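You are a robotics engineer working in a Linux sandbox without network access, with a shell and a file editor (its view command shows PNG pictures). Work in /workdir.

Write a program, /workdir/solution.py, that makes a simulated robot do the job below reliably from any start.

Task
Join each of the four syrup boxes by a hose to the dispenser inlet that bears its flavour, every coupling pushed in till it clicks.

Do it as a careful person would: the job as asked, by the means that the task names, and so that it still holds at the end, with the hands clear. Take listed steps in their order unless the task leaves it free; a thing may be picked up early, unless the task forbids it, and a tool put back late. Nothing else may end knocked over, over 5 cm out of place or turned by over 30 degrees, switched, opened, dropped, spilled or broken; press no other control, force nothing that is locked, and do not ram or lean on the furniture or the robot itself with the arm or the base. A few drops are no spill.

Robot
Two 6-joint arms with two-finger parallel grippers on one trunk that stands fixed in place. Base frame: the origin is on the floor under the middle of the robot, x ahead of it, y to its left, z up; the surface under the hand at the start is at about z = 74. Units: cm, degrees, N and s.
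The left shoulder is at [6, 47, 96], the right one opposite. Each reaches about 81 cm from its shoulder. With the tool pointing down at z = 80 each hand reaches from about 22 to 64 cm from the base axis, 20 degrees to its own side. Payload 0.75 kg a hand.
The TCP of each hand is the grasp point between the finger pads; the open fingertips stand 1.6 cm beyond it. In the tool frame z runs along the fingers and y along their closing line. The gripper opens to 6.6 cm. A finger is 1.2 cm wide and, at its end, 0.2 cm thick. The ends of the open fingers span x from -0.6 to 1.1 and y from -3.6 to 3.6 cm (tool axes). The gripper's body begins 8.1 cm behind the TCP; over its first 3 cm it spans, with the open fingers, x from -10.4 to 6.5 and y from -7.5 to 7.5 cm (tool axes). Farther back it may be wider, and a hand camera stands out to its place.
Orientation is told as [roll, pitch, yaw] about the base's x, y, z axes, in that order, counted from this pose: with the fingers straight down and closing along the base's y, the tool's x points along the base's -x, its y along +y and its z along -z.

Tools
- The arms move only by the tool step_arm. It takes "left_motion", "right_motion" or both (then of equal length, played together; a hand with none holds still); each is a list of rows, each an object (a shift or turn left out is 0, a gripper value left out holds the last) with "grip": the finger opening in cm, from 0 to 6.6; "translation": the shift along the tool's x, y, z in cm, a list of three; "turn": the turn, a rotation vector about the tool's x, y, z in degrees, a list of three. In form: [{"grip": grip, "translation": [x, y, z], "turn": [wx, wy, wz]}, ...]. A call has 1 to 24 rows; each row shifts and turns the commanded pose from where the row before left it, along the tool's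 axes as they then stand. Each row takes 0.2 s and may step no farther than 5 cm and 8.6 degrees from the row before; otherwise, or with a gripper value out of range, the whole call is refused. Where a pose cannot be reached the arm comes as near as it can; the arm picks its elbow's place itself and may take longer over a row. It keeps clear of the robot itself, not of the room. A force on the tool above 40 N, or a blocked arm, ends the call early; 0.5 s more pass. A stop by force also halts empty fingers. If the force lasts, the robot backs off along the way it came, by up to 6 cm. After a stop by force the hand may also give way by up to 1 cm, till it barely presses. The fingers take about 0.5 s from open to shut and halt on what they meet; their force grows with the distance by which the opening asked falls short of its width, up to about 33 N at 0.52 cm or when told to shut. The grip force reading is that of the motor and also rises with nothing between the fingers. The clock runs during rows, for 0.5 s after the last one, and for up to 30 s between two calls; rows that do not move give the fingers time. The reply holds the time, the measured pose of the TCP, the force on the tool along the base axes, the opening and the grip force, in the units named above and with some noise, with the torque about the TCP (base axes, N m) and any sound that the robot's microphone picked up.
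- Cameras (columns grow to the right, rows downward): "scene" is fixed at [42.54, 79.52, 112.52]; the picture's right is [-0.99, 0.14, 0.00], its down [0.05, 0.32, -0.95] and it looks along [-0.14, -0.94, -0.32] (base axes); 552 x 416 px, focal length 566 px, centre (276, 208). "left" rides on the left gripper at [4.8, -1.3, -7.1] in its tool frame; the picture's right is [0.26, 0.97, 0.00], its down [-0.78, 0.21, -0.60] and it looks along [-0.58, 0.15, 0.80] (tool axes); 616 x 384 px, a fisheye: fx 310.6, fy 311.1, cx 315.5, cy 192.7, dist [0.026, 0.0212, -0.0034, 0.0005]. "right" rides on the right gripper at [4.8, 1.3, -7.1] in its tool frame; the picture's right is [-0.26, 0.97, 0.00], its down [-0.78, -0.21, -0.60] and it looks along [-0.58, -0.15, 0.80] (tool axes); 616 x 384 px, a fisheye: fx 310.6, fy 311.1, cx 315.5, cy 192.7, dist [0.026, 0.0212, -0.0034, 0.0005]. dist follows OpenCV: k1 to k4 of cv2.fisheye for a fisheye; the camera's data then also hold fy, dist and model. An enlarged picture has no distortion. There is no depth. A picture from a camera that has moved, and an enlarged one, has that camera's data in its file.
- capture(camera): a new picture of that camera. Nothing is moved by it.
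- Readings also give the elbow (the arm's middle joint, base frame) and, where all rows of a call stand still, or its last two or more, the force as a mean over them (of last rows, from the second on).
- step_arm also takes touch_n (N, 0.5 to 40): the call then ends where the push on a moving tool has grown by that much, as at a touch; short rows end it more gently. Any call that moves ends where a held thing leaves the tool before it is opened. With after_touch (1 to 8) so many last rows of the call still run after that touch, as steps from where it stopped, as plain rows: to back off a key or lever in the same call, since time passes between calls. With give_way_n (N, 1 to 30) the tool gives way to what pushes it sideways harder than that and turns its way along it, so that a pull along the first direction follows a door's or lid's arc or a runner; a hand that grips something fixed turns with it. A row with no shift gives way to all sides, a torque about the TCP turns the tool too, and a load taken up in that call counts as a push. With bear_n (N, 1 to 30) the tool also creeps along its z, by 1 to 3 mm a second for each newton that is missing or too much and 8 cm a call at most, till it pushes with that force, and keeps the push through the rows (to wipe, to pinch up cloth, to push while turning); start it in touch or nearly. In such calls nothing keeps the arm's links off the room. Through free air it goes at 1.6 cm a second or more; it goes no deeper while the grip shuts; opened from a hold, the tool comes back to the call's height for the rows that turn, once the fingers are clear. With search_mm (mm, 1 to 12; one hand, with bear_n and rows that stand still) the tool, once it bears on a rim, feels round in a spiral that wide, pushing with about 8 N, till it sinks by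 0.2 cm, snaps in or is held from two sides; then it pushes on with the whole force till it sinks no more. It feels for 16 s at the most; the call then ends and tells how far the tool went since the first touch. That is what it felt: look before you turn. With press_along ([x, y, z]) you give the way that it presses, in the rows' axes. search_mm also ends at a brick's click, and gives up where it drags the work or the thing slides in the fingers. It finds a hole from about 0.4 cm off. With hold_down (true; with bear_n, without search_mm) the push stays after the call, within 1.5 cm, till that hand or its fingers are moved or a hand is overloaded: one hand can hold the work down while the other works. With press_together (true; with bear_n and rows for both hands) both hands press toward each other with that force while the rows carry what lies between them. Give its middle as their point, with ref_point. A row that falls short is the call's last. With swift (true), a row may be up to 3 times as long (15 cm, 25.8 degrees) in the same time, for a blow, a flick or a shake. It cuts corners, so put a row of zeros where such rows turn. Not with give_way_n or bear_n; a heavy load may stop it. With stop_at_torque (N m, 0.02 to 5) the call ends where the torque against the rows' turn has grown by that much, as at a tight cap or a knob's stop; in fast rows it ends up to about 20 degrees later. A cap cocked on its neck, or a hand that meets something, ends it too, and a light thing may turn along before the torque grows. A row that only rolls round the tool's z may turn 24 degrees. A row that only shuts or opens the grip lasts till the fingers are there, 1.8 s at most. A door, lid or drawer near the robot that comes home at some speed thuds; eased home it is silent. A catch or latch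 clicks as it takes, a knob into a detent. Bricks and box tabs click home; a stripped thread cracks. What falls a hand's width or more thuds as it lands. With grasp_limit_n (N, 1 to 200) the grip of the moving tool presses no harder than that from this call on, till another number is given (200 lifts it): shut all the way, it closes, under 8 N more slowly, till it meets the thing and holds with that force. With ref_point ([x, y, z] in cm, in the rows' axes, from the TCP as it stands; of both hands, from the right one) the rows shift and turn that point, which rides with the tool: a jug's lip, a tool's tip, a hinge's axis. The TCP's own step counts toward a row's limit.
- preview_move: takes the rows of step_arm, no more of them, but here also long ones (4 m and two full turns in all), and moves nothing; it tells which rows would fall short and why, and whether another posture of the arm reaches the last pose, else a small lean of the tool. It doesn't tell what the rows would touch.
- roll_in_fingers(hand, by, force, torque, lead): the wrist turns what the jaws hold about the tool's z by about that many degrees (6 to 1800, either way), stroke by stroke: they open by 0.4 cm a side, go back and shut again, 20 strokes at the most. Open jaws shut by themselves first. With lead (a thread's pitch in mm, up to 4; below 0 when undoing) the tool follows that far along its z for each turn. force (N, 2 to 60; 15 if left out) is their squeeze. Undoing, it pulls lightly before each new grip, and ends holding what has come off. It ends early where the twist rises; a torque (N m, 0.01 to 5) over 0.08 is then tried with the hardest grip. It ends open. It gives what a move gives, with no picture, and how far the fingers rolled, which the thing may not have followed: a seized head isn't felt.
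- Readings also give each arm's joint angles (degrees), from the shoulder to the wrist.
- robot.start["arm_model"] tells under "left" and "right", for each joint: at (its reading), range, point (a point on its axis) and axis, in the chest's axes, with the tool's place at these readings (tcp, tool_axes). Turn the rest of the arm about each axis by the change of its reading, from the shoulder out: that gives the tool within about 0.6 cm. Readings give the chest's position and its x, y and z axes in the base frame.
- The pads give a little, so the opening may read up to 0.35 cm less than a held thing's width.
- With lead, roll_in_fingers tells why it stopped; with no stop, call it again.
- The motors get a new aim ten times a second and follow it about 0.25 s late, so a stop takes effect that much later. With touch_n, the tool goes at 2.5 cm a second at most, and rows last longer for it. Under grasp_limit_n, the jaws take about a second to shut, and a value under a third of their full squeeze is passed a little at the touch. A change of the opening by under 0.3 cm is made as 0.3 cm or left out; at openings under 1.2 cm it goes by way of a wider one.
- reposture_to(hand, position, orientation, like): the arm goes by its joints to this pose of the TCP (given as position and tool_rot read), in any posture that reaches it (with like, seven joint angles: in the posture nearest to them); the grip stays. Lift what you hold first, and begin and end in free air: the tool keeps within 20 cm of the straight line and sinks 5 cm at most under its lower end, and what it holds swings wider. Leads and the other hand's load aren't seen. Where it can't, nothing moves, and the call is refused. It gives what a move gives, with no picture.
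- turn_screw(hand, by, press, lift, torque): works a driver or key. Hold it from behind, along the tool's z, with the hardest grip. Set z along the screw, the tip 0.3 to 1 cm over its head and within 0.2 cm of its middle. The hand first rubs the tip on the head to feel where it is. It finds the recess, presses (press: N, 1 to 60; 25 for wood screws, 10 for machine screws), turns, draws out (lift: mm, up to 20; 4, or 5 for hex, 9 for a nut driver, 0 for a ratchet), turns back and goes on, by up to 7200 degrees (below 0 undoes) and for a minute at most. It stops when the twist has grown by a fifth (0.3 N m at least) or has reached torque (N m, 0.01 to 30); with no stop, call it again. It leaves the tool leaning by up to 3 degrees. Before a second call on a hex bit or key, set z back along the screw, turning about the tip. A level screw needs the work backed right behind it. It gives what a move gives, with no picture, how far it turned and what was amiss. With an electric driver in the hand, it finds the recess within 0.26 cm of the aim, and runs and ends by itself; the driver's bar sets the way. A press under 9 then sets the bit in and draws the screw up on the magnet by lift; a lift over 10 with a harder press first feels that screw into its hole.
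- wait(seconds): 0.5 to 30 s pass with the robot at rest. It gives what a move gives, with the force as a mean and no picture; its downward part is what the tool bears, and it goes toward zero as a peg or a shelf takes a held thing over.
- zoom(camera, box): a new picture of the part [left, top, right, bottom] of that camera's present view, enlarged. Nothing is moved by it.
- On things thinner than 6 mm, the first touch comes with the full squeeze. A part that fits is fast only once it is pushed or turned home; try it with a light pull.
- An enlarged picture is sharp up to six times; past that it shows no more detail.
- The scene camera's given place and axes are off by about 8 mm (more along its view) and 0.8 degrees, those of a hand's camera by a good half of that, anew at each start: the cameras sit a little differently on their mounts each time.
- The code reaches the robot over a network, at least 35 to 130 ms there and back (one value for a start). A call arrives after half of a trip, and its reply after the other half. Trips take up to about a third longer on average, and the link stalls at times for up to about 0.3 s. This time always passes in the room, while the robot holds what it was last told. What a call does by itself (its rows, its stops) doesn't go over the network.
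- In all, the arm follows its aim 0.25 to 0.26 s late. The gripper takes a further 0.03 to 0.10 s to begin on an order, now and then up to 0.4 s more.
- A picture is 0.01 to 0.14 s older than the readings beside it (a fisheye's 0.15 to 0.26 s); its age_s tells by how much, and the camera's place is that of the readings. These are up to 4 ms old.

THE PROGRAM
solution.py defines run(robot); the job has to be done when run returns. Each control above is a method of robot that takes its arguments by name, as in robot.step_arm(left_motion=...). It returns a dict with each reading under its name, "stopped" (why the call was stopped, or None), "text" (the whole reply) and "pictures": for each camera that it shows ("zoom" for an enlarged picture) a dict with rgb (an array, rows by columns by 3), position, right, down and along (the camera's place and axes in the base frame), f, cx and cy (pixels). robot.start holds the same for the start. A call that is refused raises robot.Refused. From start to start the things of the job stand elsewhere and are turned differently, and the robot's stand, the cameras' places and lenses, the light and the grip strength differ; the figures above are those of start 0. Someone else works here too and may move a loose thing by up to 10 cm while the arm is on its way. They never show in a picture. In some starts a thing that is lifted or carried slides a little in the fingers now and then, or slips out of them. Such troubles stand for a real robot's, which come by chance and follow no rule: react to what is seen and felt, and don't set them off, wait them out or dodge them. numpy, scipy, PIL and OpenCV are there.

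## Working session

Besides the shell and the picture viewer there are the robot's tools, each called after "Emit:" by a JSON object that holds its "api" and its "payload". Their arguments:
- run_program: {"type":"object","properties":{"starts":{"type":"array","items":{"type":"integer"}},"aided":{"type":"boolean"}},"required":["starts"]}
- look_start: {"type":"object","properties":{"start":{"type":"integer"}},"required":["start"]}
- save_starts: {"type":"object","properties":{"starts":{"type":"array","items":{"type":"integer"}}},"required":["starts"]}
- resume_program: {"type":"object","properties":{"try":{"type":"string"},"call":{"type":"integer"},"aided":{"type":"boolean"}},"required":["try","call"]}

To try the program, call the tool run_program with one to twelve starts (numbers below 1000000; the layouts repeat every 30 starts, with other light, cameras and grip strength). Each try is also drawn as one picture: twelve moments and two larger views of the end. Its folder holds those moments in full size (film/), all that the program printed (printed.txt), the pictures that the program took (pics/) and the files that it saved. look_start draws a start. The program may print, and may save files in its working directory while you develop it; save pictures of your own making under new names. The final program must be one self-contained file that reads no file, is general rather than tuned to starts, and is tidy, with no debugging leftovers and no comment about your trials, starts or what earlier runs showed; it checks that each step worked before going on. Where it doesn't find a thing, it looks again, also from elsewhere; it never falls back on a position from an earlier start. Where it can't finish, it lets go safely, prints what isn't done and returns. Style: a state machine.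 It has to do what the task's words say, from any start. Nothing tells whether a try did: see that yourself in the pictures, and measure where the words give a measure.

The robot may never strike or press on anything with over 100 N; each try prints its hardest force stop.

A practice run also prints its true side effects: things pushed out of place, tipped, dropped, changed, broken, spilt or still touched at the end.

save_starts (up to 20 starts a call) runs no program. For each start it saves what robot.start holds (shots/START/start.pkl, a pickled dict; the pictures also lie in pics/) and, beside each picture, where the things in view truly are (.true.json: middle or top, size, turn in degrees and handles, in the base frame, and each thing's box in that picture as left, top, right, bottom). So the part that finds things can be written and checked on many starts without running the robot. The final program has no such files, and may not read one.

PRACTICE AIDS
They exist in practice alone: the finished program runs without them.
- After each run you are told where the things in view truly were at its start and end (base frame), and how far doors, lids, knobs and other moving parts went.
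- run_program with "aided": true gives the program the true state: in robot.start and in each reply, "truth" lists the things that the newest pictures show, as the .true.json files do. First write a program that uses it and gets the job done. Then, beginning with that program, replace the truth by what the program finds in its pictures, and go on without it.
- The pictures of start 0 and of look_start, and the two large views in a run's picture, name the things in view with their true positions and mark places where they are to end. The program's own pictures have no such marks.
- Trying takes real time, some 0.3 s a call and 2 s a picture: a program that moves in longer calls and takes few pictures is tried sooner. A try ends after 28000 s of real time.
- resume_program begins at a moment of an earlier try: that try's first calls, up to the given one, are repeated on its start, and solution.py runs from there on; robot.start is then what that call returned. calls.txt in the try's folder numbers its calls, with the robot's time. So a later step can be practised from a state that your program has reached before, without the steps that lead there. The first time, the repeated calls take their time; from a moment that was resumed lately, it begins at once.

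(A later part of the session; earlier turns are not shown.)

View /workdir/tmp/v.png

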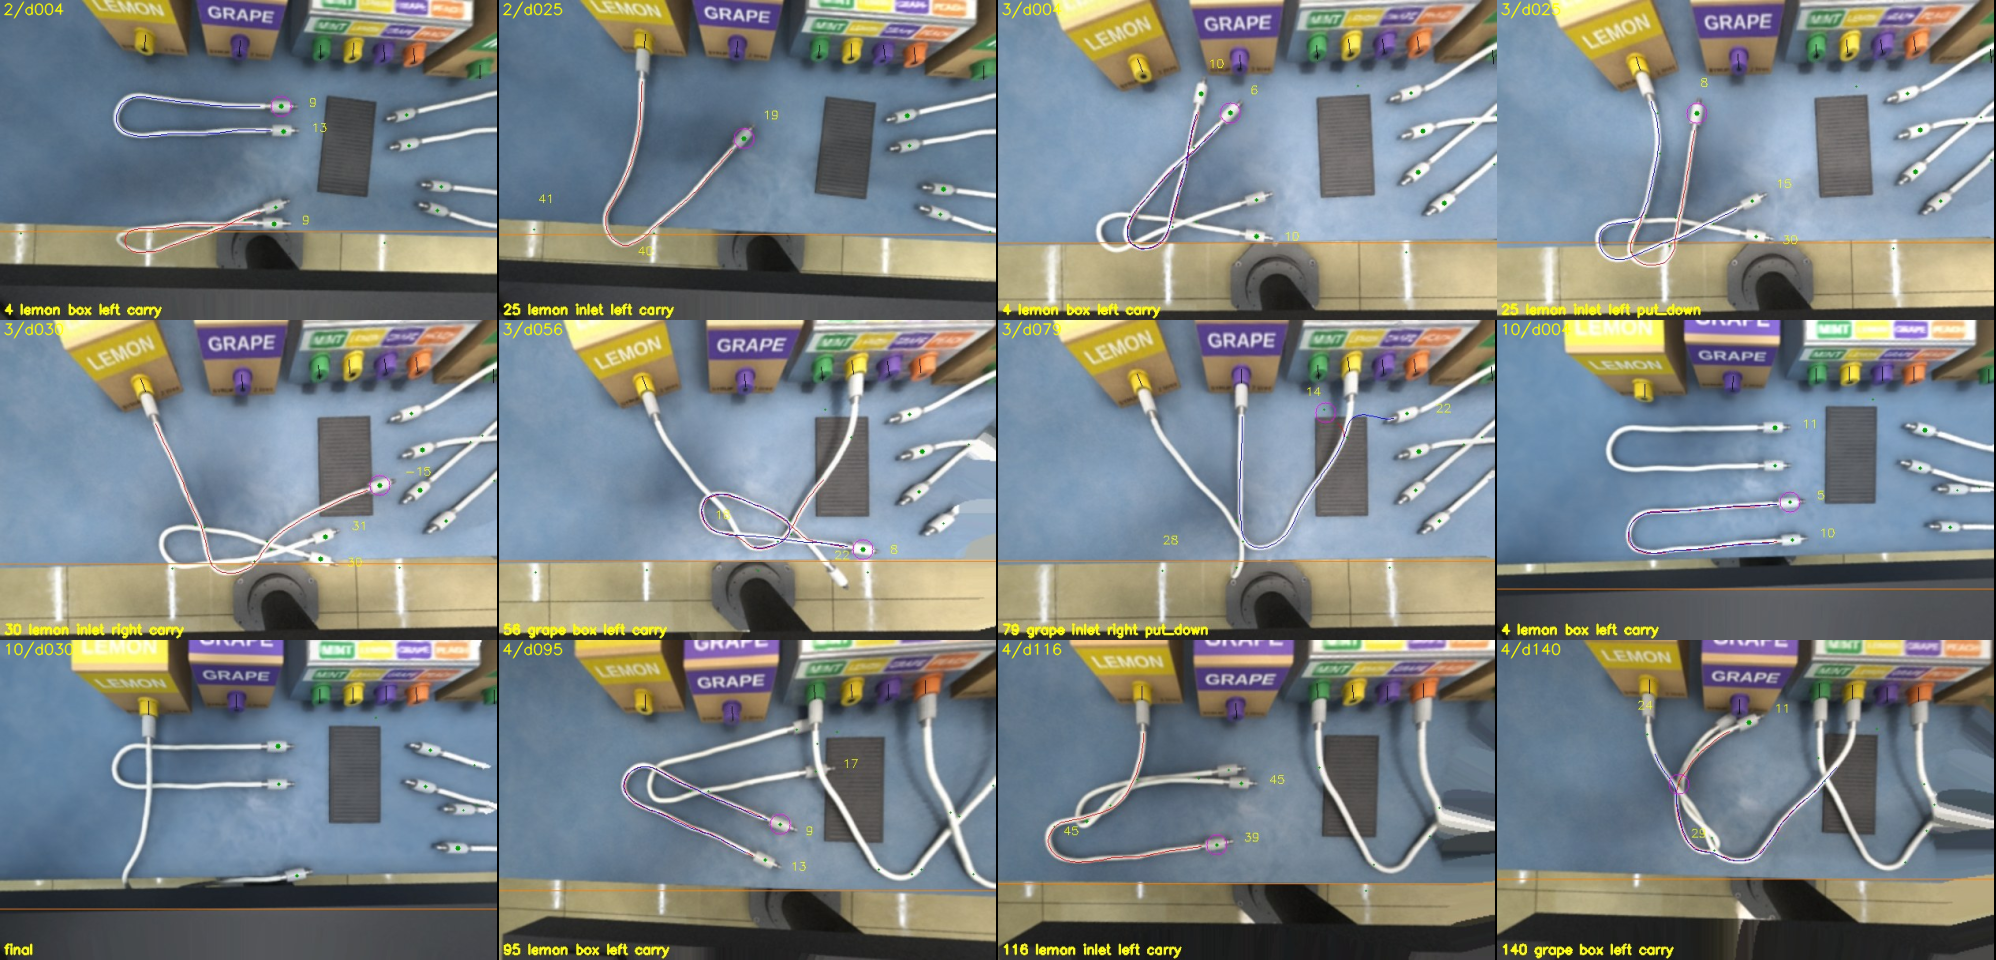

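```bash
cd /workdir; wc -l dev/parts/*; cat dev/parts/a_head.py dev/parts/b_vision.py
```

```text
  107 dev/parts/a_head.py
  259 dev/parts/b_vision.py
  173 dev/parts/c_arm.py
  223 dev/parts/d_map.py
  316 dev/parts/e_plan.py
  248 dev/parts/f_hand.py
  223 dev/parts/g_job.py
 1549 total
"""Joins each syrup box by a hose to the dispenser inlet of its flavour.

Units are cm, N and radians; places are in the base frame unless a name says otherwise.
"""
import itertools
from dataclasses import dataclass
from typing import NamedTuple

import cv2
import numpy as np
from scipy import ndimage
from scipy.spatial.distance import cdist
from scipy.spatial.transform import Rotation

TABLE = 74.0
SOCKET_HEIGHT = TABLE + 4.2
CARRY_HEIGHT = TABLE + 15
X, Y, UP = np.eye(3)


class Setback(Exception):
    """A step did not work; the job goes on from a new look at the table."""


# ------------------------------------------------------------------ geometry

def unit(v):
    return v / np.linalg.norm(v, axis=-1, keepdims=True)


def turn(rotation_vector):
    return Rotation.from_rotvec(rotation_vector).as_matrix()


def turn_vector(matrix):
    return Rotation.from_matrix(matrix).as_rotvec()


def turn_between(a, b):
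    """The smallest rotation that takes the direction a to b."""
    normal = np.cross(a, b)
    sine = np.linalg.norm(normal) + 1e-12
    return turn(normal / sine * np.arctan2(sine, a @ b))


def heading(angle):
    return np.array([np.cos(angle), np.sin(angle), 0.0])


def axes_along(axis):
    """Rows: the axis, the level direction to its left, and the one above both."""
    left = unit(np.cross(UP, axis))
    return np.array([axis, left, np.cross(axis, left)])


def grid(*ranges):
    return np.stack(np.meshgrid(*ranges, indexing='ij'), -1).reshape(-1, len(ranges))


class Pose(NamedTuple):
    """A place of the TCP; the columns of `axes` are the tool's axes."""
    position: np.ndarray
    axes: np.ndarray

    def shifted(self, by):
        return Pose(self.position + by, self.axes)

    def raised_to(self, height):
        return self.shifted(max(0, height - self.position[2]) * UP)

    def turned(self, rotation, pivot):
        return Pose(pivot + rotation @ (self.position - pivot), rotation @ self.axes)

    def to_base(self, points):
        return self.position + points @ self.axes.T

    def to_tool(self, points):
        return (points - self.position) @ self.axes


class Line(NamedTuple):
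    """A round part: its front end, and the axis from there into the part."""
    origin: np.ndarray
    axis: np.ndarray

    def at(self, distance):
        return self.origin + distance * self.axis

    def shifted(self, by):
        return Line(self.origin + by, self.axis)

    def to_base(self, pose):
        return Line(pose.to_base(self.origin), pose.axes @ self.axis)

    def to_tool(self, pose):
        return Line(pose.to_tool(self.origin), self.axis @ pose.axes)


HAND_DOWN = np.diag([-1.0, 1.0, -1.0])


def hand_axes(forward, tilt, roll=0.0):
    """Tool axes for a hand that faces `forward`, leans back by `tilt` and to its right by `roll` degrees."""
    lean = turn(np.radians(roll) * X) @ turn(-np.radians(tilt) * Y)
    return axes_along(forward).T @ lean @ HAND_DOWN


# ------------------------------------------------------------------ pictures and outline fitting

class Picture:
    """An image with the model of the camera that took it."""

    def __init__(self, data):
        self.rgb = data['rgb']
        self.size = np.array(self.rgb.shape[1::-1])
        self.eye = np.array(data['position'], float)
        self.axes = np.array([data['right'], data['down'], data['along']], float)
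        self.focal = np.array([data['f'], data.get('fy', data['f'])])
        self.centre = np.array([data['cx'], data['cy']])
        self.fisheye = data['dist'] if data.get('model') == 'fisheye' else None
        self.log = np.log(cv2.GaussianBlur(self.rgb.astype('f4'), (0, 0), 0.8) + 15)
        self.clear = np.pad(np.ones(self.size[::-1] - 8, bool), 4)

    def project(self, points):
        local = (points - self.eye) @ self.axes.T
        sideways, ahead = local[..., :2], local[..., 2:]
        if self.fisheye is None:
            return self.centre + self.focal * sideways / np.maximum(ahead, 1e-3)
        radius = np.linalg.norm(sideways, axis=-1, keepdims=True) + 1e-9
        angle = np.arctan2(radius, ahead)
        bent = angle * np.polyval([*self.fisheye[::-1], 1], angle ** 2)
        return self.centre + self.focal * sideways * bent / radius

    def ray(self, pixels):
        sideways = (np.asarray(pixels) - self.centre) / self.focal
        bent = np.linalg.norm(sideways, axis=-1, keepdims=True) + 1e-9
        angle = np.arctan(bent)
        for _ in range(0 if self.fisheye is None else 6):
            angle = bent / np.polyval([*self.fisheye[::-1], 1], angle ** 2)
        return np.concatenate([sideways / bent * np.sin(angle), np.cos(angle)], -1) @ self.axes

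    def point(self, pixels, height):
        """Where the rays of these pixels come down to a height."""
        rays = self.ray(pixels)
        return self.eye + rays * (self.eye[2] - height) / np.maximum(-rays[..., 2:], 0.05)

    def shows(self, pixels):
        column, row = np.moveaxis(np.clip(pixels, 0, self.size - 1).astype(int), -1, 0)
        return self.clear[row, column]

    def leave_out(self, fingers, pose):
        """Marks the pixels that show the fingers."""
        pixels = np.indices(self.size).T + 0.5
        self.clear &= ~fingers.hide(pose.to_tool(self.eye), self.ray(pixels) @ pose.axes)

    def pixels_per_cm(self, point):
        return np.linalg.norm(self.project(point + 0.1 * self.axes[0]) - self.project(point)) * 10


def sample(image, pixels):
    """Values of an image at a two-dimensional array of places."""
    return cv2.remap(image, (pixels - 0.5).astype('f4'), None, cv2.INTER_LINEAR, borderMode=cv2.BORDER_REPLICATE)


@dataclass
class Lathe:
    """A turned shape, given by pairs (distance from its front end, radius)."""
    middle: float
    profile: list
    rims: list
    flanks: list

    def hides(self, line, eye, points):
        """Which of the points lie behind this shape as seen from the eye."""
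        steps = np.r_[0.03, np.arange(0.06, 7, 0.07)][:, None]
        local = (points[:, None] + steps * unit(eye - points)[:, None] - line.origin) @ axes_along(line.axis).T
        lengths, radii = np.array(self.profile).T
        radius = np.interp(local[..., 0], lengths + 1e-6 * np.arange(len(lengths)), radii, left=0, right=0)
        return (np.hypot(local[..., 1], local[..., 2]) < radius - 0.004).any(1)

    def outline(self, line, eye):
        """Points of the visible edges, and the edges' directions there."""
        frame = axes_along(line.axis)
        seen_from = frame @ (eye - line.origin)
        facing = np.arctan2(seen_from[2], seen_from[1])
        rows = []
        around = facing + (np.arange(40) + 0.5) * np.pi / 20
        for length, radius in self.rims:
            rows += [(length, radius * np.cos(a), radius * np.sin(a), 0, -np.sin(a), np.cos(a)) for a in around]
        for first, last, radius in self.flanks:
            half = np.arccos(min(1, radius / np.hypot(*seen_from[1:])))
            for a, length in itertools.product((facing - half, facing + half), np.arange(first, last, 0.12)):
                rows.append((length, radius * np.cos(a), radius * np.sin(a), 1, 0, 0))
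        rows = np.array(rows)
        points, tangents = line.origin + rows[:, :3] @ frame, rows[:, 3:] @ frame
        visible = ~self.hides(line, eye, points)
        return points[visible], tangents[visible]


SOCKET = Lathe(middle=1.1,
               profile=[(0, 1.15), (0.1, 1.25), (1.8, 1.25), (1.8, 1.49), (2.2, 1.49)],
               rims=[(0, 0.52), (0, 1.15), (0.1, 1.25), (1.8, 1.25), (1.8, 1.49), (2.2, 1.49)],
               flanks=[(0.2, 1.8, 1.25)])
COUPLING = Lathe(middle=3.1,
                 profile=[(0, 0.29), (0.12, 0.385), (1.48, 0.385), (1.48, 0.8), (1.58, 0.9), (4.59, 0.9), (4.69, 0.8),
                          (4.69, 0.6), (5.7, 0.53), (5.7, 0.4), (6.7, 0.4)],
                 rims=[(0.12, 0.385), (1.58, 0.9), (4.59, 0.9), (4.69, 0.8), (5.7, 0.53)],
                 flanks=[(1.64, 2.05, 0.9), (2.2, 4.1, 0.92), (4.2, 4.59, 0.9)])
SOCKET_LENGTH = 2.2
STEM_LENGTH = 1.48
COUPLING_LENGTH = 5.7


class Fingers:
    """The two fingers as the hand's camera sees them, in the tool's axes."""
    # One finger, shut: its knuckle, down its rear edge, across its tip and up its front edge.
    CORNERS = np.array([(1.8, 6, -2.7), (1.8, 2.05, -2.7), (1.45, 1.53, -1.47), (0.8, 0.18, 1.66),
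                        (0.63, 0.02, 1.67), (-0.19, 0.02, 1.67), (-1.25, 0.31, -1.44)])
    middle = 0.0

    def __init__(self, opening):
        self.corners = {side: (self.CORNERS + opening / 2 * Y) * [1, side, 1] for side in (1, -1)}

    def outline(self, line, eye):
        edges = [(corners[i], corners[i + 1]) for corners in self.corners.values() for i in (2, 4, 5)]
        rows = [(a + along * unit(b - a), unit(b - a)) for a, b in edges
                for along in np.arange(0.1, np.linalg.norm(b - a) - 0.05, 0.12)]
        return line.origin + np.array(rows)[:, 0], np.array(rows)[:, 1]

    def hide(self, eye, rays):
        hidden = False
        for side, corners in self.corners.items():
            normals = -side * unit(np.cross(corners[:-1] - eye, corners[1:] - eye))
            knuckle, _, rear, _, tip, front = np.moveaxis(rays @ normals.T > -0.012, -1, 0)
            hidden = hidden | (knuckle | rear) & tip & front
        return hidden


# The share of an outline that has to meet edges for a fit to count.
LEAST_SHARE = 0.5


def edge_normals(picture, points, tangents):
    pixels = picture.project(points)
    along = unit(picture.project(points + 0.01 * tangents) - pixels)
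    return pixels, np.c_[-along[:, 1], along[:, 0]]


def likely_lines(picture, shape, guess, shifts, axes, blur):
    """The shifted and turned guesses whose outlines agree best with the picture's edges, the best first."""
    middle = guess.at(shape.middle)
    sigma = blur * picture.pixels_per_cm(middle)
    smooth = cv2.GaussianBlur(picture.log, (0, 0), max(0.5, sigma / 3))
    dx, dy = (cv2.Sobel(smooth, -1, *order, scale=sigma / 8) for order in ((1, 0), (0, 1)))
    tensor = np.dstack([(dx * dx - dy * dy).sum(2), 2 * (dx * dy).sum(2), (dx * dx + dy * dy).sum(2)])
    tensor = cv2.GaussianBlur(tensor[..., :2] / (tensor[..., 2:] + 0.015) * picture.clear[..., None], (0, 0), sigma)
    tensor -= cv2.GaussianBlur(tensor, (0, 0), 3 * sigma)
    found = []
    for axis in axes:
        line = Line(middle - shape.middle * axis, axis)
        points, tangents = (part[::2] for part in shape.outline(line, picture.eye))
        nx, ny = edge_normals(picture, points, tangents)[1].T
        pixels = picture.project(points + shifts[:, None])
        scores = sample(tensor, pixels).reshape(len(shifts), -1) @ np.c_[nx * nx - ny * ny, 2 * nx * ny].ravel() / len(points)
        best = []
        for i in np.argsort(-scores)[:100]:
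            if len(best) < 3 and all(np.linalg.norm(shifts[i] - shifts[j]) > 8 * blur for j in best):
                best.append(i)
        found += [(scores[i], line.shifted(shifts[i])) for i in best]
    return [line for _, line in sorted(found, key=lambda item: -item[0])]


def nearest_edges(picture, pixels, normals, reach):
    """For each pixel the offset of the clearest edge nearby along its normal, and whether there is one."""
    offsets = np.arange(-reach - 2, reach + 2.1, 0.5)
    across = pixels[:, None] + normals[:, None] * offsets[:, None]
    along = normals[:, None, ::-1] * [2, -2]
    values = sum(sample(picture.log, across + side * along) for side in (-1, 0, 1)) / 3
    slope, offsets = np.linalg.norm(values[:, 4:] - values[:, :-4], axis=2), offsets[3:-3]
    before, here, after = slope[:, :-2], slope[:, 1:-1], slope[:, 2:]
    merit = ((here > before) & (here >= after)) * np.minimum(here, 0.3) * np.exp(-(offsets / reach) ** 2)
    best = np.arange(len(pixels)), merit.argmax(1)
    fraction = 0.25 * (after - before)[best] / np.maximum((2 * here - before - after)[best], 1e-6)
    return offsets[best[1]] + fraction, (merit[best] > 0) & (here[best] > 0.05)


def refine(picture, shape, line, fixed_axis=False, covered=None):
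    """Fits the shape's outline to the edges; returns its line and the share of the outline that met one."""
    scale = picture.pixels_per_cm(line.at(1))
    damping = np.diag([2, 2, 2] + [1e9 if fixed_axis else 50] * 2)
    share = 0.0
    for reach in np.maximum(np.array([0.14, 0.1, 0.07, 0.05, 0.035, 0.025, 0.025]) * scale, 2):
        points, tangents = shape.outline(line, picture.eye)
        usable = picture.shows(picture.project(points))
        if covered is not None:
            usable &= ~covered(points)
        if usable.sum() < 0.35 * len(points):
            return line, 0.0
        points = points[usable]
        pixels, normals = edge_normals(picture, points, tangents[usable])
        offsets, present = nearest_edges(picture, pixels, normals, reach)
        pivots = axes_along(line.axis)[1:]
        moves = [*np.eye(3), *(np.cross(pivot, points - line.origin) for pivot in pivots)]
        slopes = np.array([((picture.project(points + 1e-3 * move) - pixels) * normals).sum(1) for move in moves]) * 1e3
        change = np.zeros(5)
        for _ in range(6):
            misses = offsets - change @ slopes
            weighted = slopes * present / (1 + (misses / max(reach / 4, 0.6)) ** 2)
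            change = np.linalg.solve(weighted @ slopes.T + damping, weighted @ offsets)
        line = Line(line.origin + change[:3], turn(change[3:] @ pivots) @ line.axis)
        share = np.mean(present & (np.abs(misses) < 1))
    return line, share


def locate(picture, shape, guess, shifts, axes, blur=0.07, **options):
    """The best fit of the shape among the shifts and axes around the guess, and its share of met edges."""
    best = guess, 0.0
    for count, start in enumerate(likely_lines(picture, shape, guess, shifts, axes, blur)[:12]):
        best = max(best, refine(picture, shape, start, **options), key=lambda fit: fit[1])
        if count >= 2 and best[1] > 0.75:
            break
    return best


def shifts_in_view(picture, point, sideways, deep, step=0.1):
    """Shifts of a point: finely across the line of sight, coarsely along it."""
    across = np.arange(-sideways, sideways + 1e-6, step)
    return grid(np.arange(-deep, deep + 1e-6, 0.5), across, across) @ axes_along(unit(point - picture.eye))


def axes_near(axis, yaws=(0,), pitches=(0,)):
    _, left, up = axes_along(axis)
    return [turn(np.radians(yaw * up + pitch * left)) @ axis for yaw in yaws for pitch in pitches]


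# ------------------------------------------------------------------ sockets

# Colours as log(red / green), log(blue / green).
FLAVOURS = {'lemon': (0.17, -1.5), 'grape': (0.3, 0.85), 'mint': (-0.9, -0.4), 'peach': (0.65, -0.8)}


def colour_likeness(picture, flavour):
    colour = np.array(FLAVOURS[flavour], 'f4')
    chroma = (picture.log[..., ::2] - picture.log[..., 1:2]) / (colour @ colour)
    return np.clip(chroma @ colour - 1.5 * np.abs(chroma @ (colour[::-1] * [1, -1])), 0, 1).astype('f4') * picture.clear


def colour_spots(picture, flavour, pixels_per_cm, least):
    """The pixels of the socket-sized spots of a flavour's colour, the clearest first."""
    likeness = colour_likeness(picture, flavour)
    inner, outer = (cv2.GaussianBlur(likeness, (0, 0), width * pixels_per_cm) for width in (0.8, 1.6))
    contrast = inner - outer
    peaks = np.argwhere((contrast > least) & (contrast == ndimage.maximum_filter(contrast, int(3 * pixels_per_cm))))
    return [peak[::-1] + 0.5 for peak in sorted(peaks, key=lambda peak: -contrast[tuple(peak)])]


def fit_socket(picture, flavour, middle, axis, yaws, deep):
    """The socket of this flavour whose middle lies near the given one, or None."""
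    level = unit(axis * [1, 1, 0])
    line, share = locate(picture, SOCKET, Line(middle - SOCKET.middle * level, level),
                         shifts_in_view(picture, middle, 1.5, deep), axes_near(level, yaws, (-4, 4)))
    note('  fit', line, share)
    face = line.origin + 0.85 * np.array([heading(a) for a in np.arange(0, 6.2, 0.3)])[:, [2, 0, 1]] @ axes_along(line.axis)
    coloured = np.median(sample(colour_likeness(picture, flavour), picture.project(face[None]))) > 0.2
    return line if coloured and share > LEAST_SHARE else None
```

```bash
cd /workdir; cat dev/parts/c_arm.py dev/parts/d_map.py
```

```text
# ------------------------------------------------------------------ the arms

# The hand's housing, its rail, the motor with the wrist, and the camera: from and to along each of the tool's axes.
HAND_BODY = np.concatenate([grid(*(np.linspace(low, high, int((high - low) / 2.5) + 2) for low, high in part)) for part in (
    [(-10.4, -5), (-2.4, 2.4), (-14, -9.3)], [(-3, 3), (-7.5, 7.5), (-10.5, -7.6)],
    [(-3.3, 3), (-3, 3), (-28, -10)], [(3.5, 7), (-3.3, 3.3), (-10, -6.5)])])


class Arm:
    """One arm: its kinematics, its newest readings and the pose that it is told to keep."""
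    JOINTS = [0, 1, 3, 4, 5, 6]
    STIFFNESS = np.array([75, 230, 250, 55, 90, 17]) * 100.0
    REACH = 58.5
    LEAST_WRIST_BEND = np.radians(14)
    TRUNK_FRONT, TRUNK_TOP = 16.8, 90

    def __init__(self, robot, name):
        self.robot, self.name = robot, name
        self.side = 1 if name == 'left' else -1
        model = robot.start['arm_model'][name]
        chest = Pose(np.array(robot.start['chest position']), np.array(robot.start['chest axes']).T)
        self.home_angles = np.radians(model['at'])[self.JOINTS]
        self.limits = np.radians(model['range'])[self.JOINTS]
        self.pivots = chest.to_base(np.array(model['point'])[self.JOINTS])
        self.hinges = unit(np.array(model['axis'])[self.JOINTS] @ chest.axes.T)
        self.home = Pose(chest.to_base(np.array(model['tcp'])), chest.axes @ np.array(model['tool_axes']).T)
        self.shoulder = self.pivots[1]
        self.wrist = self.home.to_tool(self.pivots[4])
        self.clicks = 0
        self.read(robot.start)
        self.aim = self.pose
        self.camera = self.pose.to_tool(np.array(robot.start['pictures'][name]['position']))
        self.camera_error, self.calibrated = np.zeros(3), False

    def read(self, reply):
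        self.reply = reply
        self.clicks += 'snap' in reply['text']
        rotation = Rotation.from_euler('xyz', reply[self.name + '_tool_rot'], degrees=True).as_matrix()
        self.pose = Pose(np.array(reply[self.name + '_position']), rotation @ HAND_DOWN)
        self.angles = np.radians(reply[self.name + '_joint angles'])[self.JOINTS]
        self.opening = reply[self.name + '_opening']

    def forward(self, angles):
        """The tool's pose and the Jacobian at these joint angles."""
        rotation, shift, hinges, pivots = np.eye(3), np.zeros(3), [], []
        steps = turn(self.hinges * (angles - self.home_angles)[:, None])
        for hinge, pivot, step in zip(self.hinges, self.pivots, steps):
            hinges.append(rotation @ hinge)
            pivots.append(rotation @ pivot + shift)
            rotation = rotation @ step
            shift = pivots[-1] - rotation @ pivot
        pose = Pose(rotation @ self.home.position + shift, rotation @ self.home.axes)
        return pose, np.c_[np.cross(hinges, pose.position - pivots), hinges].T

    def solve(self, pose):
        """The joint angles for a pose, with the elbow up and the wrist bent downward."""
        angles = self.home_angles.copy()
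        now, wanted = self.pivots[4] - self.shoulder, pose.to_base(self.wrist) - self.shoulder
        angles[0] += self.hinges[0, 2] * (np.arctan2(wanted[1], wanted[0]) - np.arctan2(now[1], now[0]))
        for _ in range(6):
            reached, jacobian = self.forward(angles)
            wrist = reached.to_base(self.wrist)
            slopes = jacobian[:3, :3] + np.cross(jacobian[3:, :3].T, wrist - reached.position).T
            angles[:3] += np.clip(np.linalg.solve(slopes, self.shoulder + wanted - wrist), -0.6, 0.6)
        angles[3:] = 0
        straight, jacobian = self.forward(angles)
        forearm, hinge, fingers = jacobian[3:, 3:].T
        frame = np.array([forearm, hinge, np.cross(forearm, hinge)])
        rest = frame @ pose.axes @ straight.axes.T @ frame.T
        angles[3:] = Rotation.from_matrix(rest).as_euler('XYX') * [1, 1, np.sign(forearm @ fingers)]
        return angles

    def stretch(self, pose):
        return np.linalg.norm(pose.to_base(self.wrist) - self.shoulder)

    def reaches(self, pose, spare=0.0):
        x, _, z = pose.to_base(HAND_BODY).T
        blocked = (x < self.TRUNK_FRONT + 0.4 * spare) & (z < self.TRUNK_TOP) | (z < TABLE + 1.5)
        if blocked.any() or not 22 < self.stretch(pose) < self.REACH - spare:
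            return False
        angles = self.solve(pose)
        within = (angles > self.limits[:, 0] + 0.1) & (angles < self.limits[:, 1] - 0.1)
        return within.all() and angles[4] > self.LEAST_WRIST_BEND + np.radians(3 * spare)

    def route(self, start, goal):
        """Poses along a smooth motion of the joints that does not sag below the straight way."""
        first, last = self.solve(start), self.solve(goal)
        count = int(np.degrees(np.abs(last - first).max()) / 4) + 1
        poses = []
        for share in np.arange(1, count) / count:
            height = start.position[2] + share * (goal.position[2] - start.position[2])
            poses.append(self.forward(first + share * (last - first))[0].raised_to(height))
        return poses + [goal]

    def follow(self, poses, step=4.5, grip=None, **options):
        """Goes straight from pose to pose. Any stop but an awaited touch is a setback."""
        rows, aims = [], [self.aim]
        for goal in poses:
            start = aims[-1]
            shift, spin = goal.position - start.position, turn_vector(start.axes.T @ goal.axes)
            count = int(max(np.linalg.norm(shift) / step, np.linalg.norm(spin) / np.radians(1.8 * step))) + 1
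            for _ in range(count):
                rows.append({'translation': list(shift @ aims[-1].axes / count), 'turn': list(np.degrees(spin) / count)})
                aims.append(Pose(aims[-1].position + shift / count, aims[-1].axes @ turn(spin / count)))
        rows.append({})
        if grip is not None:
            rows[0]['grip'] = grip
        for first in range(0, len(rows), 24):
            self.read(self.robot.step_arm(**{self.name + '_motion': rows[first:first + 24]}, **options))
            if 'lies on the row' in self.reply['text']:
                way = unit(aims[-1].position - aims[0].position)
                self.aim = aims[0].shifted((self.pose.position - aims[0].position) @ way * way)
                return
            if self.reply['stopped'] or 'out of reach' in self.reply['text']:
                note('STOP', self.name, self.reply['text'], self.pose.position, aims[-1].position)
                self.aim = self.pose
                raise Setback(self.reply['stopped'] or 'a pose is out of reach')
        self.aim = aims[-1]

    def travel(self, goal, **options):
        self.follow(self.route(self.aim, goal), **options)

    def correct(self, goal, **options):
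        """Moves the aim by what the readings lack of the goal, which makes up for friction and sag."""
        aim = Pose(self.aim.position + goal.position - self.pose.position, goal.axes @ self.pose.axes.T @ self.aim.axes)
        self.follow([aim], step=1.5, **options)

    def renew_aim(self):
        """Tells the robot the aim outright, since rows only add to an aim that stops may have changed."""
        angles = Rotation.from_matrix(self.aim.axes @ HAND_DOWN).as_euler('xyz', degrees=True)
        self.read(self.robot.reposture_to(hand=self.name, position=list(self.aim.position), orientation=list(angles),
                                          like=self.reply[self.name + '_joint angles']))

    def grip(self, opening, **options):
        self.follow([], grip=opening, **options)

    def lag(self):
        """By how much friction and load keep each joint from its aim."""
        return self.solve(self.aim) - self.solve(self.pose)

    def pressing(self, pose, lag, force, point):
        """The aim at which the soft joints, held at this pose and lagging so, exert this force through this point."""
        angles = self.solve(pose)
        torques = self.forward(angles)[1].T @ np.r_[force, np.cross(point - pose.position, force)]
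        return self.forward(angles + lag + torques / self.STIFFNESS)[0]

    def calibrate_camera(self):
        """Learns from a picture of the open fingers where the camera really sits on the hand."""
        picture = Picture(self.robot.capture(camera=self.name)['pictures'][self.name])
        picture.eye, picture.axes = self.pose.to_tool(picture.eye), picture.axes @ self.pose.axes
        shifts = grid(*[np.arange(-1.8, 1.81, 0.15)] * 3)
        line, share = locate(picture, Fingers(self.opening), Line(np.zeros(3), X), shifts, [X], 0.12, fixed_axis=True)
        if share > 0.6:
            self.camera, self.camera_error, self.calibrated = picture.eye - line.origin, line.origin, True
        note('  camera', self.name, line.origin, share)

    def develop(self, data):
        picture = Picture(data)
        picture.eye -= self.pose.axes @ self.camera_error
        picture.leave_out(Fingers(self.opening), self.pose)
        return picture

    def picture(self):
        return self.develop(self.robot.capture(camera=self.name)['pictures'][self.name])

    def close_up(self, overview, point, radius):
        """An enlarged picture of the surroundings of a point in the overview."""
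        half = np.clip(radius * overview.pixels_per_cm(point), 52, 150)
        centre = np.clip(overview.project(point), half, overview.size - half)
        box = [int(value) for value in (*(centre - half), *(centre + half))]
        return self.develop(self.robot.zoom(camera=self.name, box=box)['pictures']['zoom'])


# ------------------------------------------------------------------ a map of the hoses

def join_views(pictures):
    """Turns pictures taken from one spot so that each agrees with the one before."""
    finder, matcher = cv2.SIFT_create(contrastThreshold=0.02), cv2.BFMatcher(crossCheck=True)
    features = [finder.detectAndCompute(picture.rgb, picture.clear.astype('u1')) for picture in pictures]
    for i in range(1, len(pictures)):
        (known_points, known), (new_points, new) = features[i - 1], features[i]
        if min(len(known_points), len(new_points)) < 10:
            continue
        pairs = np.array([(known_points[match.queryIdx].pt, new_points[match.trainIdx].pt)
                          for match in matcher.match(known, new)]) + 0.5
        wanted = unit(pictures[i - 1].point(pairs[:, 0], TABLE + 2) - pictures[i].eye)
        seen = pictures[i].ray(pairs[:, 1])
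        correction, over_table = np.eye(3), wanted[:, 0] > -0.1
        for tolerance in np.radians([7, 3, 1.5, 0.7, 0.35]):
            agree = over_table & (np.linalg.norm(seen @ correction.T - wanted, axis=1) < tolerance)
            if agree.sum() >= 6:
                correction = Rotation.align_vectors(wanted[agree], seen[agree])[0].as_matrix()
        pictures[i].axes = pictures[i].axes @ correction.T


def disc(diameter):
    return cv2.getStructuringElement(cv2.MORPH_ELLIPSE, (int(diameter) | 1,) * 2)


class Map:
    """A level plane as the pictures show it, between two corners; columns run along x and rows along y."""
    CELL = 0.2

    def __init__(self, pictures, low, high, height):
        self.low, self.height = np.array(low[:2]), height
        size = ((np.array(high[:2]) - self.low) / self.CELL).astype(int)
        self.points = self.point(np.indices(size).T + 0.5)
        total, weights = 0, 1e-9
        for picture in pictures:
            pixels = picture.project(self.points)
            weight = sample(cv2.distanceTransform(picture.clear.astype('u1'), cv2.DIST_L2, 3), pixels) ** 4
            total, weights = total + weight[..., None] * sample(picture.rgb, pixels), weights + weight
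        self.clear = weights > 0.5
        nearest = ndimage.distance_transform_edt(~self.clear, return_distances=False, return_indices=True)
        self.log = np.log(total / weights[..., None] + 15).astype('f4')[tuple(nearest)]

    def point(self, cells):
        return np.concatenate([self.low + self.CELL * cells, np.full(cells[..., :1].shape, self.height)], -1)

    def value(self, image, points):
        cells = (points[..., :2] - self.low) / self.CELL
        return sample(image, cells.reshape(-1, cells.shape[-2], 2)).reshape(points.shape[:-1] + image.shape[2:])


def front_direction(area, flavour, socket):
    """The axis of a socket, from the level edges of the coloured label above it."""
    likeness = cv2.GaussianBlur(colour_likeness(area, flavour), (0, 0), 1.5)
    dy, dx = np.gradient(likeness)
    near = (np.abs(area.points - socket - [8, 0, 0]) < [5.5, 12, 1]).all(2)
    slants = np.degrees(np.arctan(dy[near] / (dx[near] + 1e-9)))
    votes, edges = np.histogram(slants, 71, (-35.5, 35.5), weights=np.hypot(dx, dy)[near] ** 2)
    return heading(np.radians(edges[ndimage.gaussian_filter1d(votes, 2).argmax()] + 0.5))


def front_spots(area):
    """The coloured spots on a map at the sockets' height that have no other, such as a label's, in front of them."""
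    spots = [(flavour, area.point(spot)) for flavour in FLAVOURS for spot in colour_spots(area, flavour, 1 / area.CELL, 0.11)]
    return [(flavour, point) for flavour, point in spots
            if not any(point[0] - other[0] > max(2, 0.6 * abs(point[1] - other[1])) for _, other in spots)]


def find_sockets(area):
    """The spouts of the boxes and the inlets that the map shows, by flavour and kind."""
    spots, sockets = front_spots(area), {}
    for flavour, point in spots:
        in_row = any(name != flavour and 3.5 < np.linalg.norm(other - point) < 7 for name, other in spots)
        sockets.setdefault((flavour, 'inlet' if in_row else 'box'), point)
    row = sorted((point for (_, kind), point in sockets.items() if kind == 'inlet'), key=lambda point: point[1])
    if len(row) < 3:
        raise Setback('the inlets are not in sight')
    for (flavour, kind), point in sockets.items():
        axis = front_direction(area, flavour, point) if kind == 'box' else unit(np.cross(row[-1] - row[0], UP))
        sockets[flavour, kind] = Line(point - SOCKET.middle * axis, axis)
    return sockets


def track_sockets(area, known):
    """The known sockets where the map shows them, and the keys of those it does show; the others shift with the rest."""
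    spots = front_spots(area)
    shifts = {key: [point - line.at(SOCKET.middle) for flavour, point in spots if flavour == key[0]] for key, line in known.items()}
    small = [shift for options in shifts.values() for shift in options if np.linalg.norm(shift) < 7]
    if len(small) < 2:
        raise Setback('the sockets are not in sight')
    common = np.median(small, 0)
    sockets, seen = {}, set()
    for key, line in known.items():
        # A box may have been moved aside; a spot that lies farther back is its label.
        near = [shift for shift in shifts[key] if np.linalg.norm(shift - common) < (12 if key[1] == 'box' else 2.5)
                and (shift - common)[0] < 3]
        sockets[key] = line.shifted(min(near, key=lambda shift: np.linalg.norm(shift - common), default=common))
        seen.update([key] if near else [])
    return sockets, seen


class Hose(NamedTuple):
    """A way that a hose may run from a known end to a coupling."""
    path: np.ndarray
    end: Line
    cost: float


class HoseMap(Map):
    """Where the white hoses and their couplings lie."""
    ANGLES = np.radians(np.arange(0, 360, 7.5))

    def __init__(self, pictures, low, high):
        super().__init__(pictures, low, high, TABLE + 0.7)
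        self.eye = pictures[-1].eye
        grey = cv2.GaussianBlur(self.log.min(2), (0, 0), 0.5)
        ground = cv2.morphologyEx(cv2.medianBlur(grey, 5), cv2.MORPH_CLOSE, disc(0.6 / self.CELL))
        lighter = grey - cv2.morphologyEx(ground, cv2.MORPH_OPEN, disc(4.4 / self.CELL))
        contrast = np.maximum(cv2.GaussianBlur(cv2.dilate(lighter, disc(2.6 / self.CELL)), (0, 0), 3), 0.45)
        self.white = np.clip(2 * lighter / contrast - 0.5, 0, 1) * self.clear
        xx, xy, yy = (-6 * ndimage.gaussian_filter(grey, 1.3, order=order) / contrast for order in ((0, 2), (1, 1), (2, 0)))
        self.ridges = np.dstack([(xx + yy) / 2, (yy - xx) / 2, -xy])
        self.beige = cv2.medianBlur(255 * (self.log[..., 0] - self.log[..., 2] > 0.2).astype('u1'), 25) > 0
        self.coupling_scores = np.array([self.coupling_score(angle) for angle in self.ANGLES])

    def image_of(self, point):
        """Where a raised point shows on the map."""
        return self.eye + (point - self.eye) * (self.eye[2] - self.height) / (self.eye[2] - point[2])

    def coupling_score(self, angle):
        """For each cell, how much it looks like the middle of a coupling whose hose leaves at this angle."""
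        offsets = (np.indices((55, 55)).T - 27) * self.CELL
        along, aside = offsets @ heading(angle)[:2], np.abs(offsets @ heading(angle + np.pi / 2)[:2])
        kernel = 0
        for first, last, inner, outer, weight in COUPLING_ZONES:
            zone = np.clip(np.min([along - first, last - along, aside - inner, outer - aside], 0) / self.CELL + 0.5, 0, 1)
            kernel = kernel + weight * zone / zone.sum()
        return cv2.filter2D(self.white, -1, kernel.astype('f4')) - 0.3 - 0.4 * self.beige

    def score(self, coupling):
        """How much the map looks like this coupling."""
        sector = round(np.arctan2(*coupling.axis[1::-1]) / self.ANGLES[1]) % len(self.ANGLES)
        return self.value(self.coupling_scores[sector], coupling.at(COUPLING.middle)[None, None]).item()

    def couplings(self, least):
        """The couplings with at least this score, the clearest first."""
        best = self.coupling_scores.max(0)
        peaks = [tuple(peak) for peak in np.argwhere((best > least) & (best == cv2.dilate(best, disc(2.6 / self.CELL))))]
        return [lying(self.points[peak], heading(self.ANGLES[self.coupling_scores[(..., *peak)].argmax()]))
                for peak in sorted(peaks, key=lambda peak: -best[peak])]

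    def follow(self, coupling):
        """The likely ways of the hose that leaves this coupling: a beam search in steps of 1 cm."""
        rear = coupling.at(COUPLING_LENGTH)
        seen = self.image_of(rear)
        length = HOSE_LENGTH + 0.7 * (rear - seen) @ coupling.axis
        aside, bend = grid(np.arange(-1.2, 1.3, 0.2), np.radians([-15, 0, 15])).T
        points = seen + aside[:, None] * axes_along(coupling.axis)[1]
        angles, costs = np.arctan2(*coupling.axis[1::-1]) + bend, aside ** 2
        bends, steps, arrivals = np.radians([-30, -23, -17, -12, -7, -3, 0, 3, 7, 12, 17, 23, 30]), [], []
        while len(steps) < length + 7:
            angles = angles[:, None] + bends
            ways = np.dstack([np.cos(angles), np.sin(angles), 0 * angles])
            points = points[:, None] + ways
            mean, cosine, sine = np.moveaxis(self.value(self.ridges, points), -1, 0)
            ridge = np.clip(0.5 * mean + 1.5 * (cosine * np.cos(2 * angles) + sine * np.sin(2 * angles)), 0, 1)
            white = (self.value(self.white, points) + self.value(self.white, points - ways / 2)) / 2
            costs = (costs[:, None] + 1.5 * (1 - white) + (1 - ridge) + 6 * bends ** 2).ravel()
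            points, ways, angles = points.reshape(-1, 3), ways.reshape(-1, 3), angles.ravel()
            sectors = np.round(angles / self.ANGLES[1]).astype(int)
            order = np.argsort(costs)
            states = np.round(points[order, :2] / 0.3) @ [1e6, 1e3] + sectors[order] % len(self.ANGLES)
            kept = order[np.sort(np.unique(states, return_index=True)[1])[:3000]]
            points, ways, angles, costs = points[kept], ways[kept], angles[kept], costs[kept]
            steps.append((points, kept // len(bends)))
            if len(steps) > length - 7:
                middles = points + (COUPLING_LENGTH - COUPLING.middle) * ways
                columns, rows = np.clip((middles[:, :2] - self.low) / self.CELL, 0, np.array(self.white.shape[::-1]) - 1).astype(int).T
                scores = self.coupling_scores[(sectors[kept] + len(self.ANGLES) // 2) % len(self.ANGLES), rows, columns]
                totals = costs - 0.2 * len(steps) + UNLIKENESS * (1 - scores) + 0.15 * (len(steps) - length) ** 2
                arrivals += [(totals[i], len(steps), i, lying(middles[i], -ways[i])) for i in np.flatnonzero(scores > 0.35)]
        hoses = []
        for total, count, index, end in sorted(arrivals, key=lambda arrival: arrival[0]):
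            if len(hoses) < 6 and not any(same_coupling(end, other) for other in [coupling] + [hose.end for hose in hoses]):
                path = []
                for points, parents in steps[count - 1::-1]:
                    path.append(points[index])
                    index = parents[index]
                hoses.append(Hose(np.array(path[::-1]), end, total))
        return hoses

    def offset_from(self, earlier, point):
        """How far the surroundings of a point of an earlier map lie off on this one, and how alike they look."""
        reach = 5.6
        around = (np.indices(np.array(self.white.shape[::-1]) + 2 * round(reach / self.CELL)).T + 0.5) - reach / self.CELL
        now, fits = cv2.GaussianBlur(self.white, (0, 0), 2), []
        for angle in np.radians([-8, -4, 0, 4, 8]):
            points = point + (self.point(around) - point) @ turn(angle * UP)
            before = cv2.GaussianBlur(earlier.value(earlier.white, points), (0, 0), 2)
            likeness = np.nan_to_num(cv2.matchTemplate(before, now, cv2.TM_CCOEFF_NORMED, mask=self.clear.astype('f4')))
            offsets = reach - self.CELL * np.indices(likeness.shape[::-1]).T
            likeness -= 0.003 * (offsets ** 2).sum(2)
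            fits.append((likeness.max(), *offsets.reshape(-1, 2)[likeness.argmax()]))
        likeness, *offset = max(fits)
        return np.array([*offset, 0]), likeness


def lying(middle, axis):
    return Line(np.r_[middle[:2], TABLE + 0.9] - COUPLING.middle * axis, axis)


def same_coupling(a, b):
    offset = (a.at(COUPLING.middle) - b.at(COUPLING.middle)) @ axes_along(a.axis).T
    return abs(offset[0]) < 3 and abs(offset[1]) < 1.2 and a.axis @ b.axis > 0.7


HOSE_LENGTH = 54
# What it costs to take for a coupling something that is wholly unlike one, and to do without a traced way.
UNLIKENESS, UNTRACED = 14, 22
# Around a coupling's middle: from, to (toward the hose), inner, outer (to either side), weight of whiteness there.
COUPLING_ZONES = [(-1.3, 1.3, -1, 0.4, 0.3), (-1.3, 1.3, 0.4, 0.8, 0.7), (-1.3, 1.3, 1.25, 1.7, -0.4),
                  (-2.9, -2.1, -1, 1.0, -0.5), (-4.4, -3.4, -1, 0.7, -0.2), (1.9, 3.2, 0.6, 1.0, -0.6), (3, 5, -1, 0.3, 0.3)]
```

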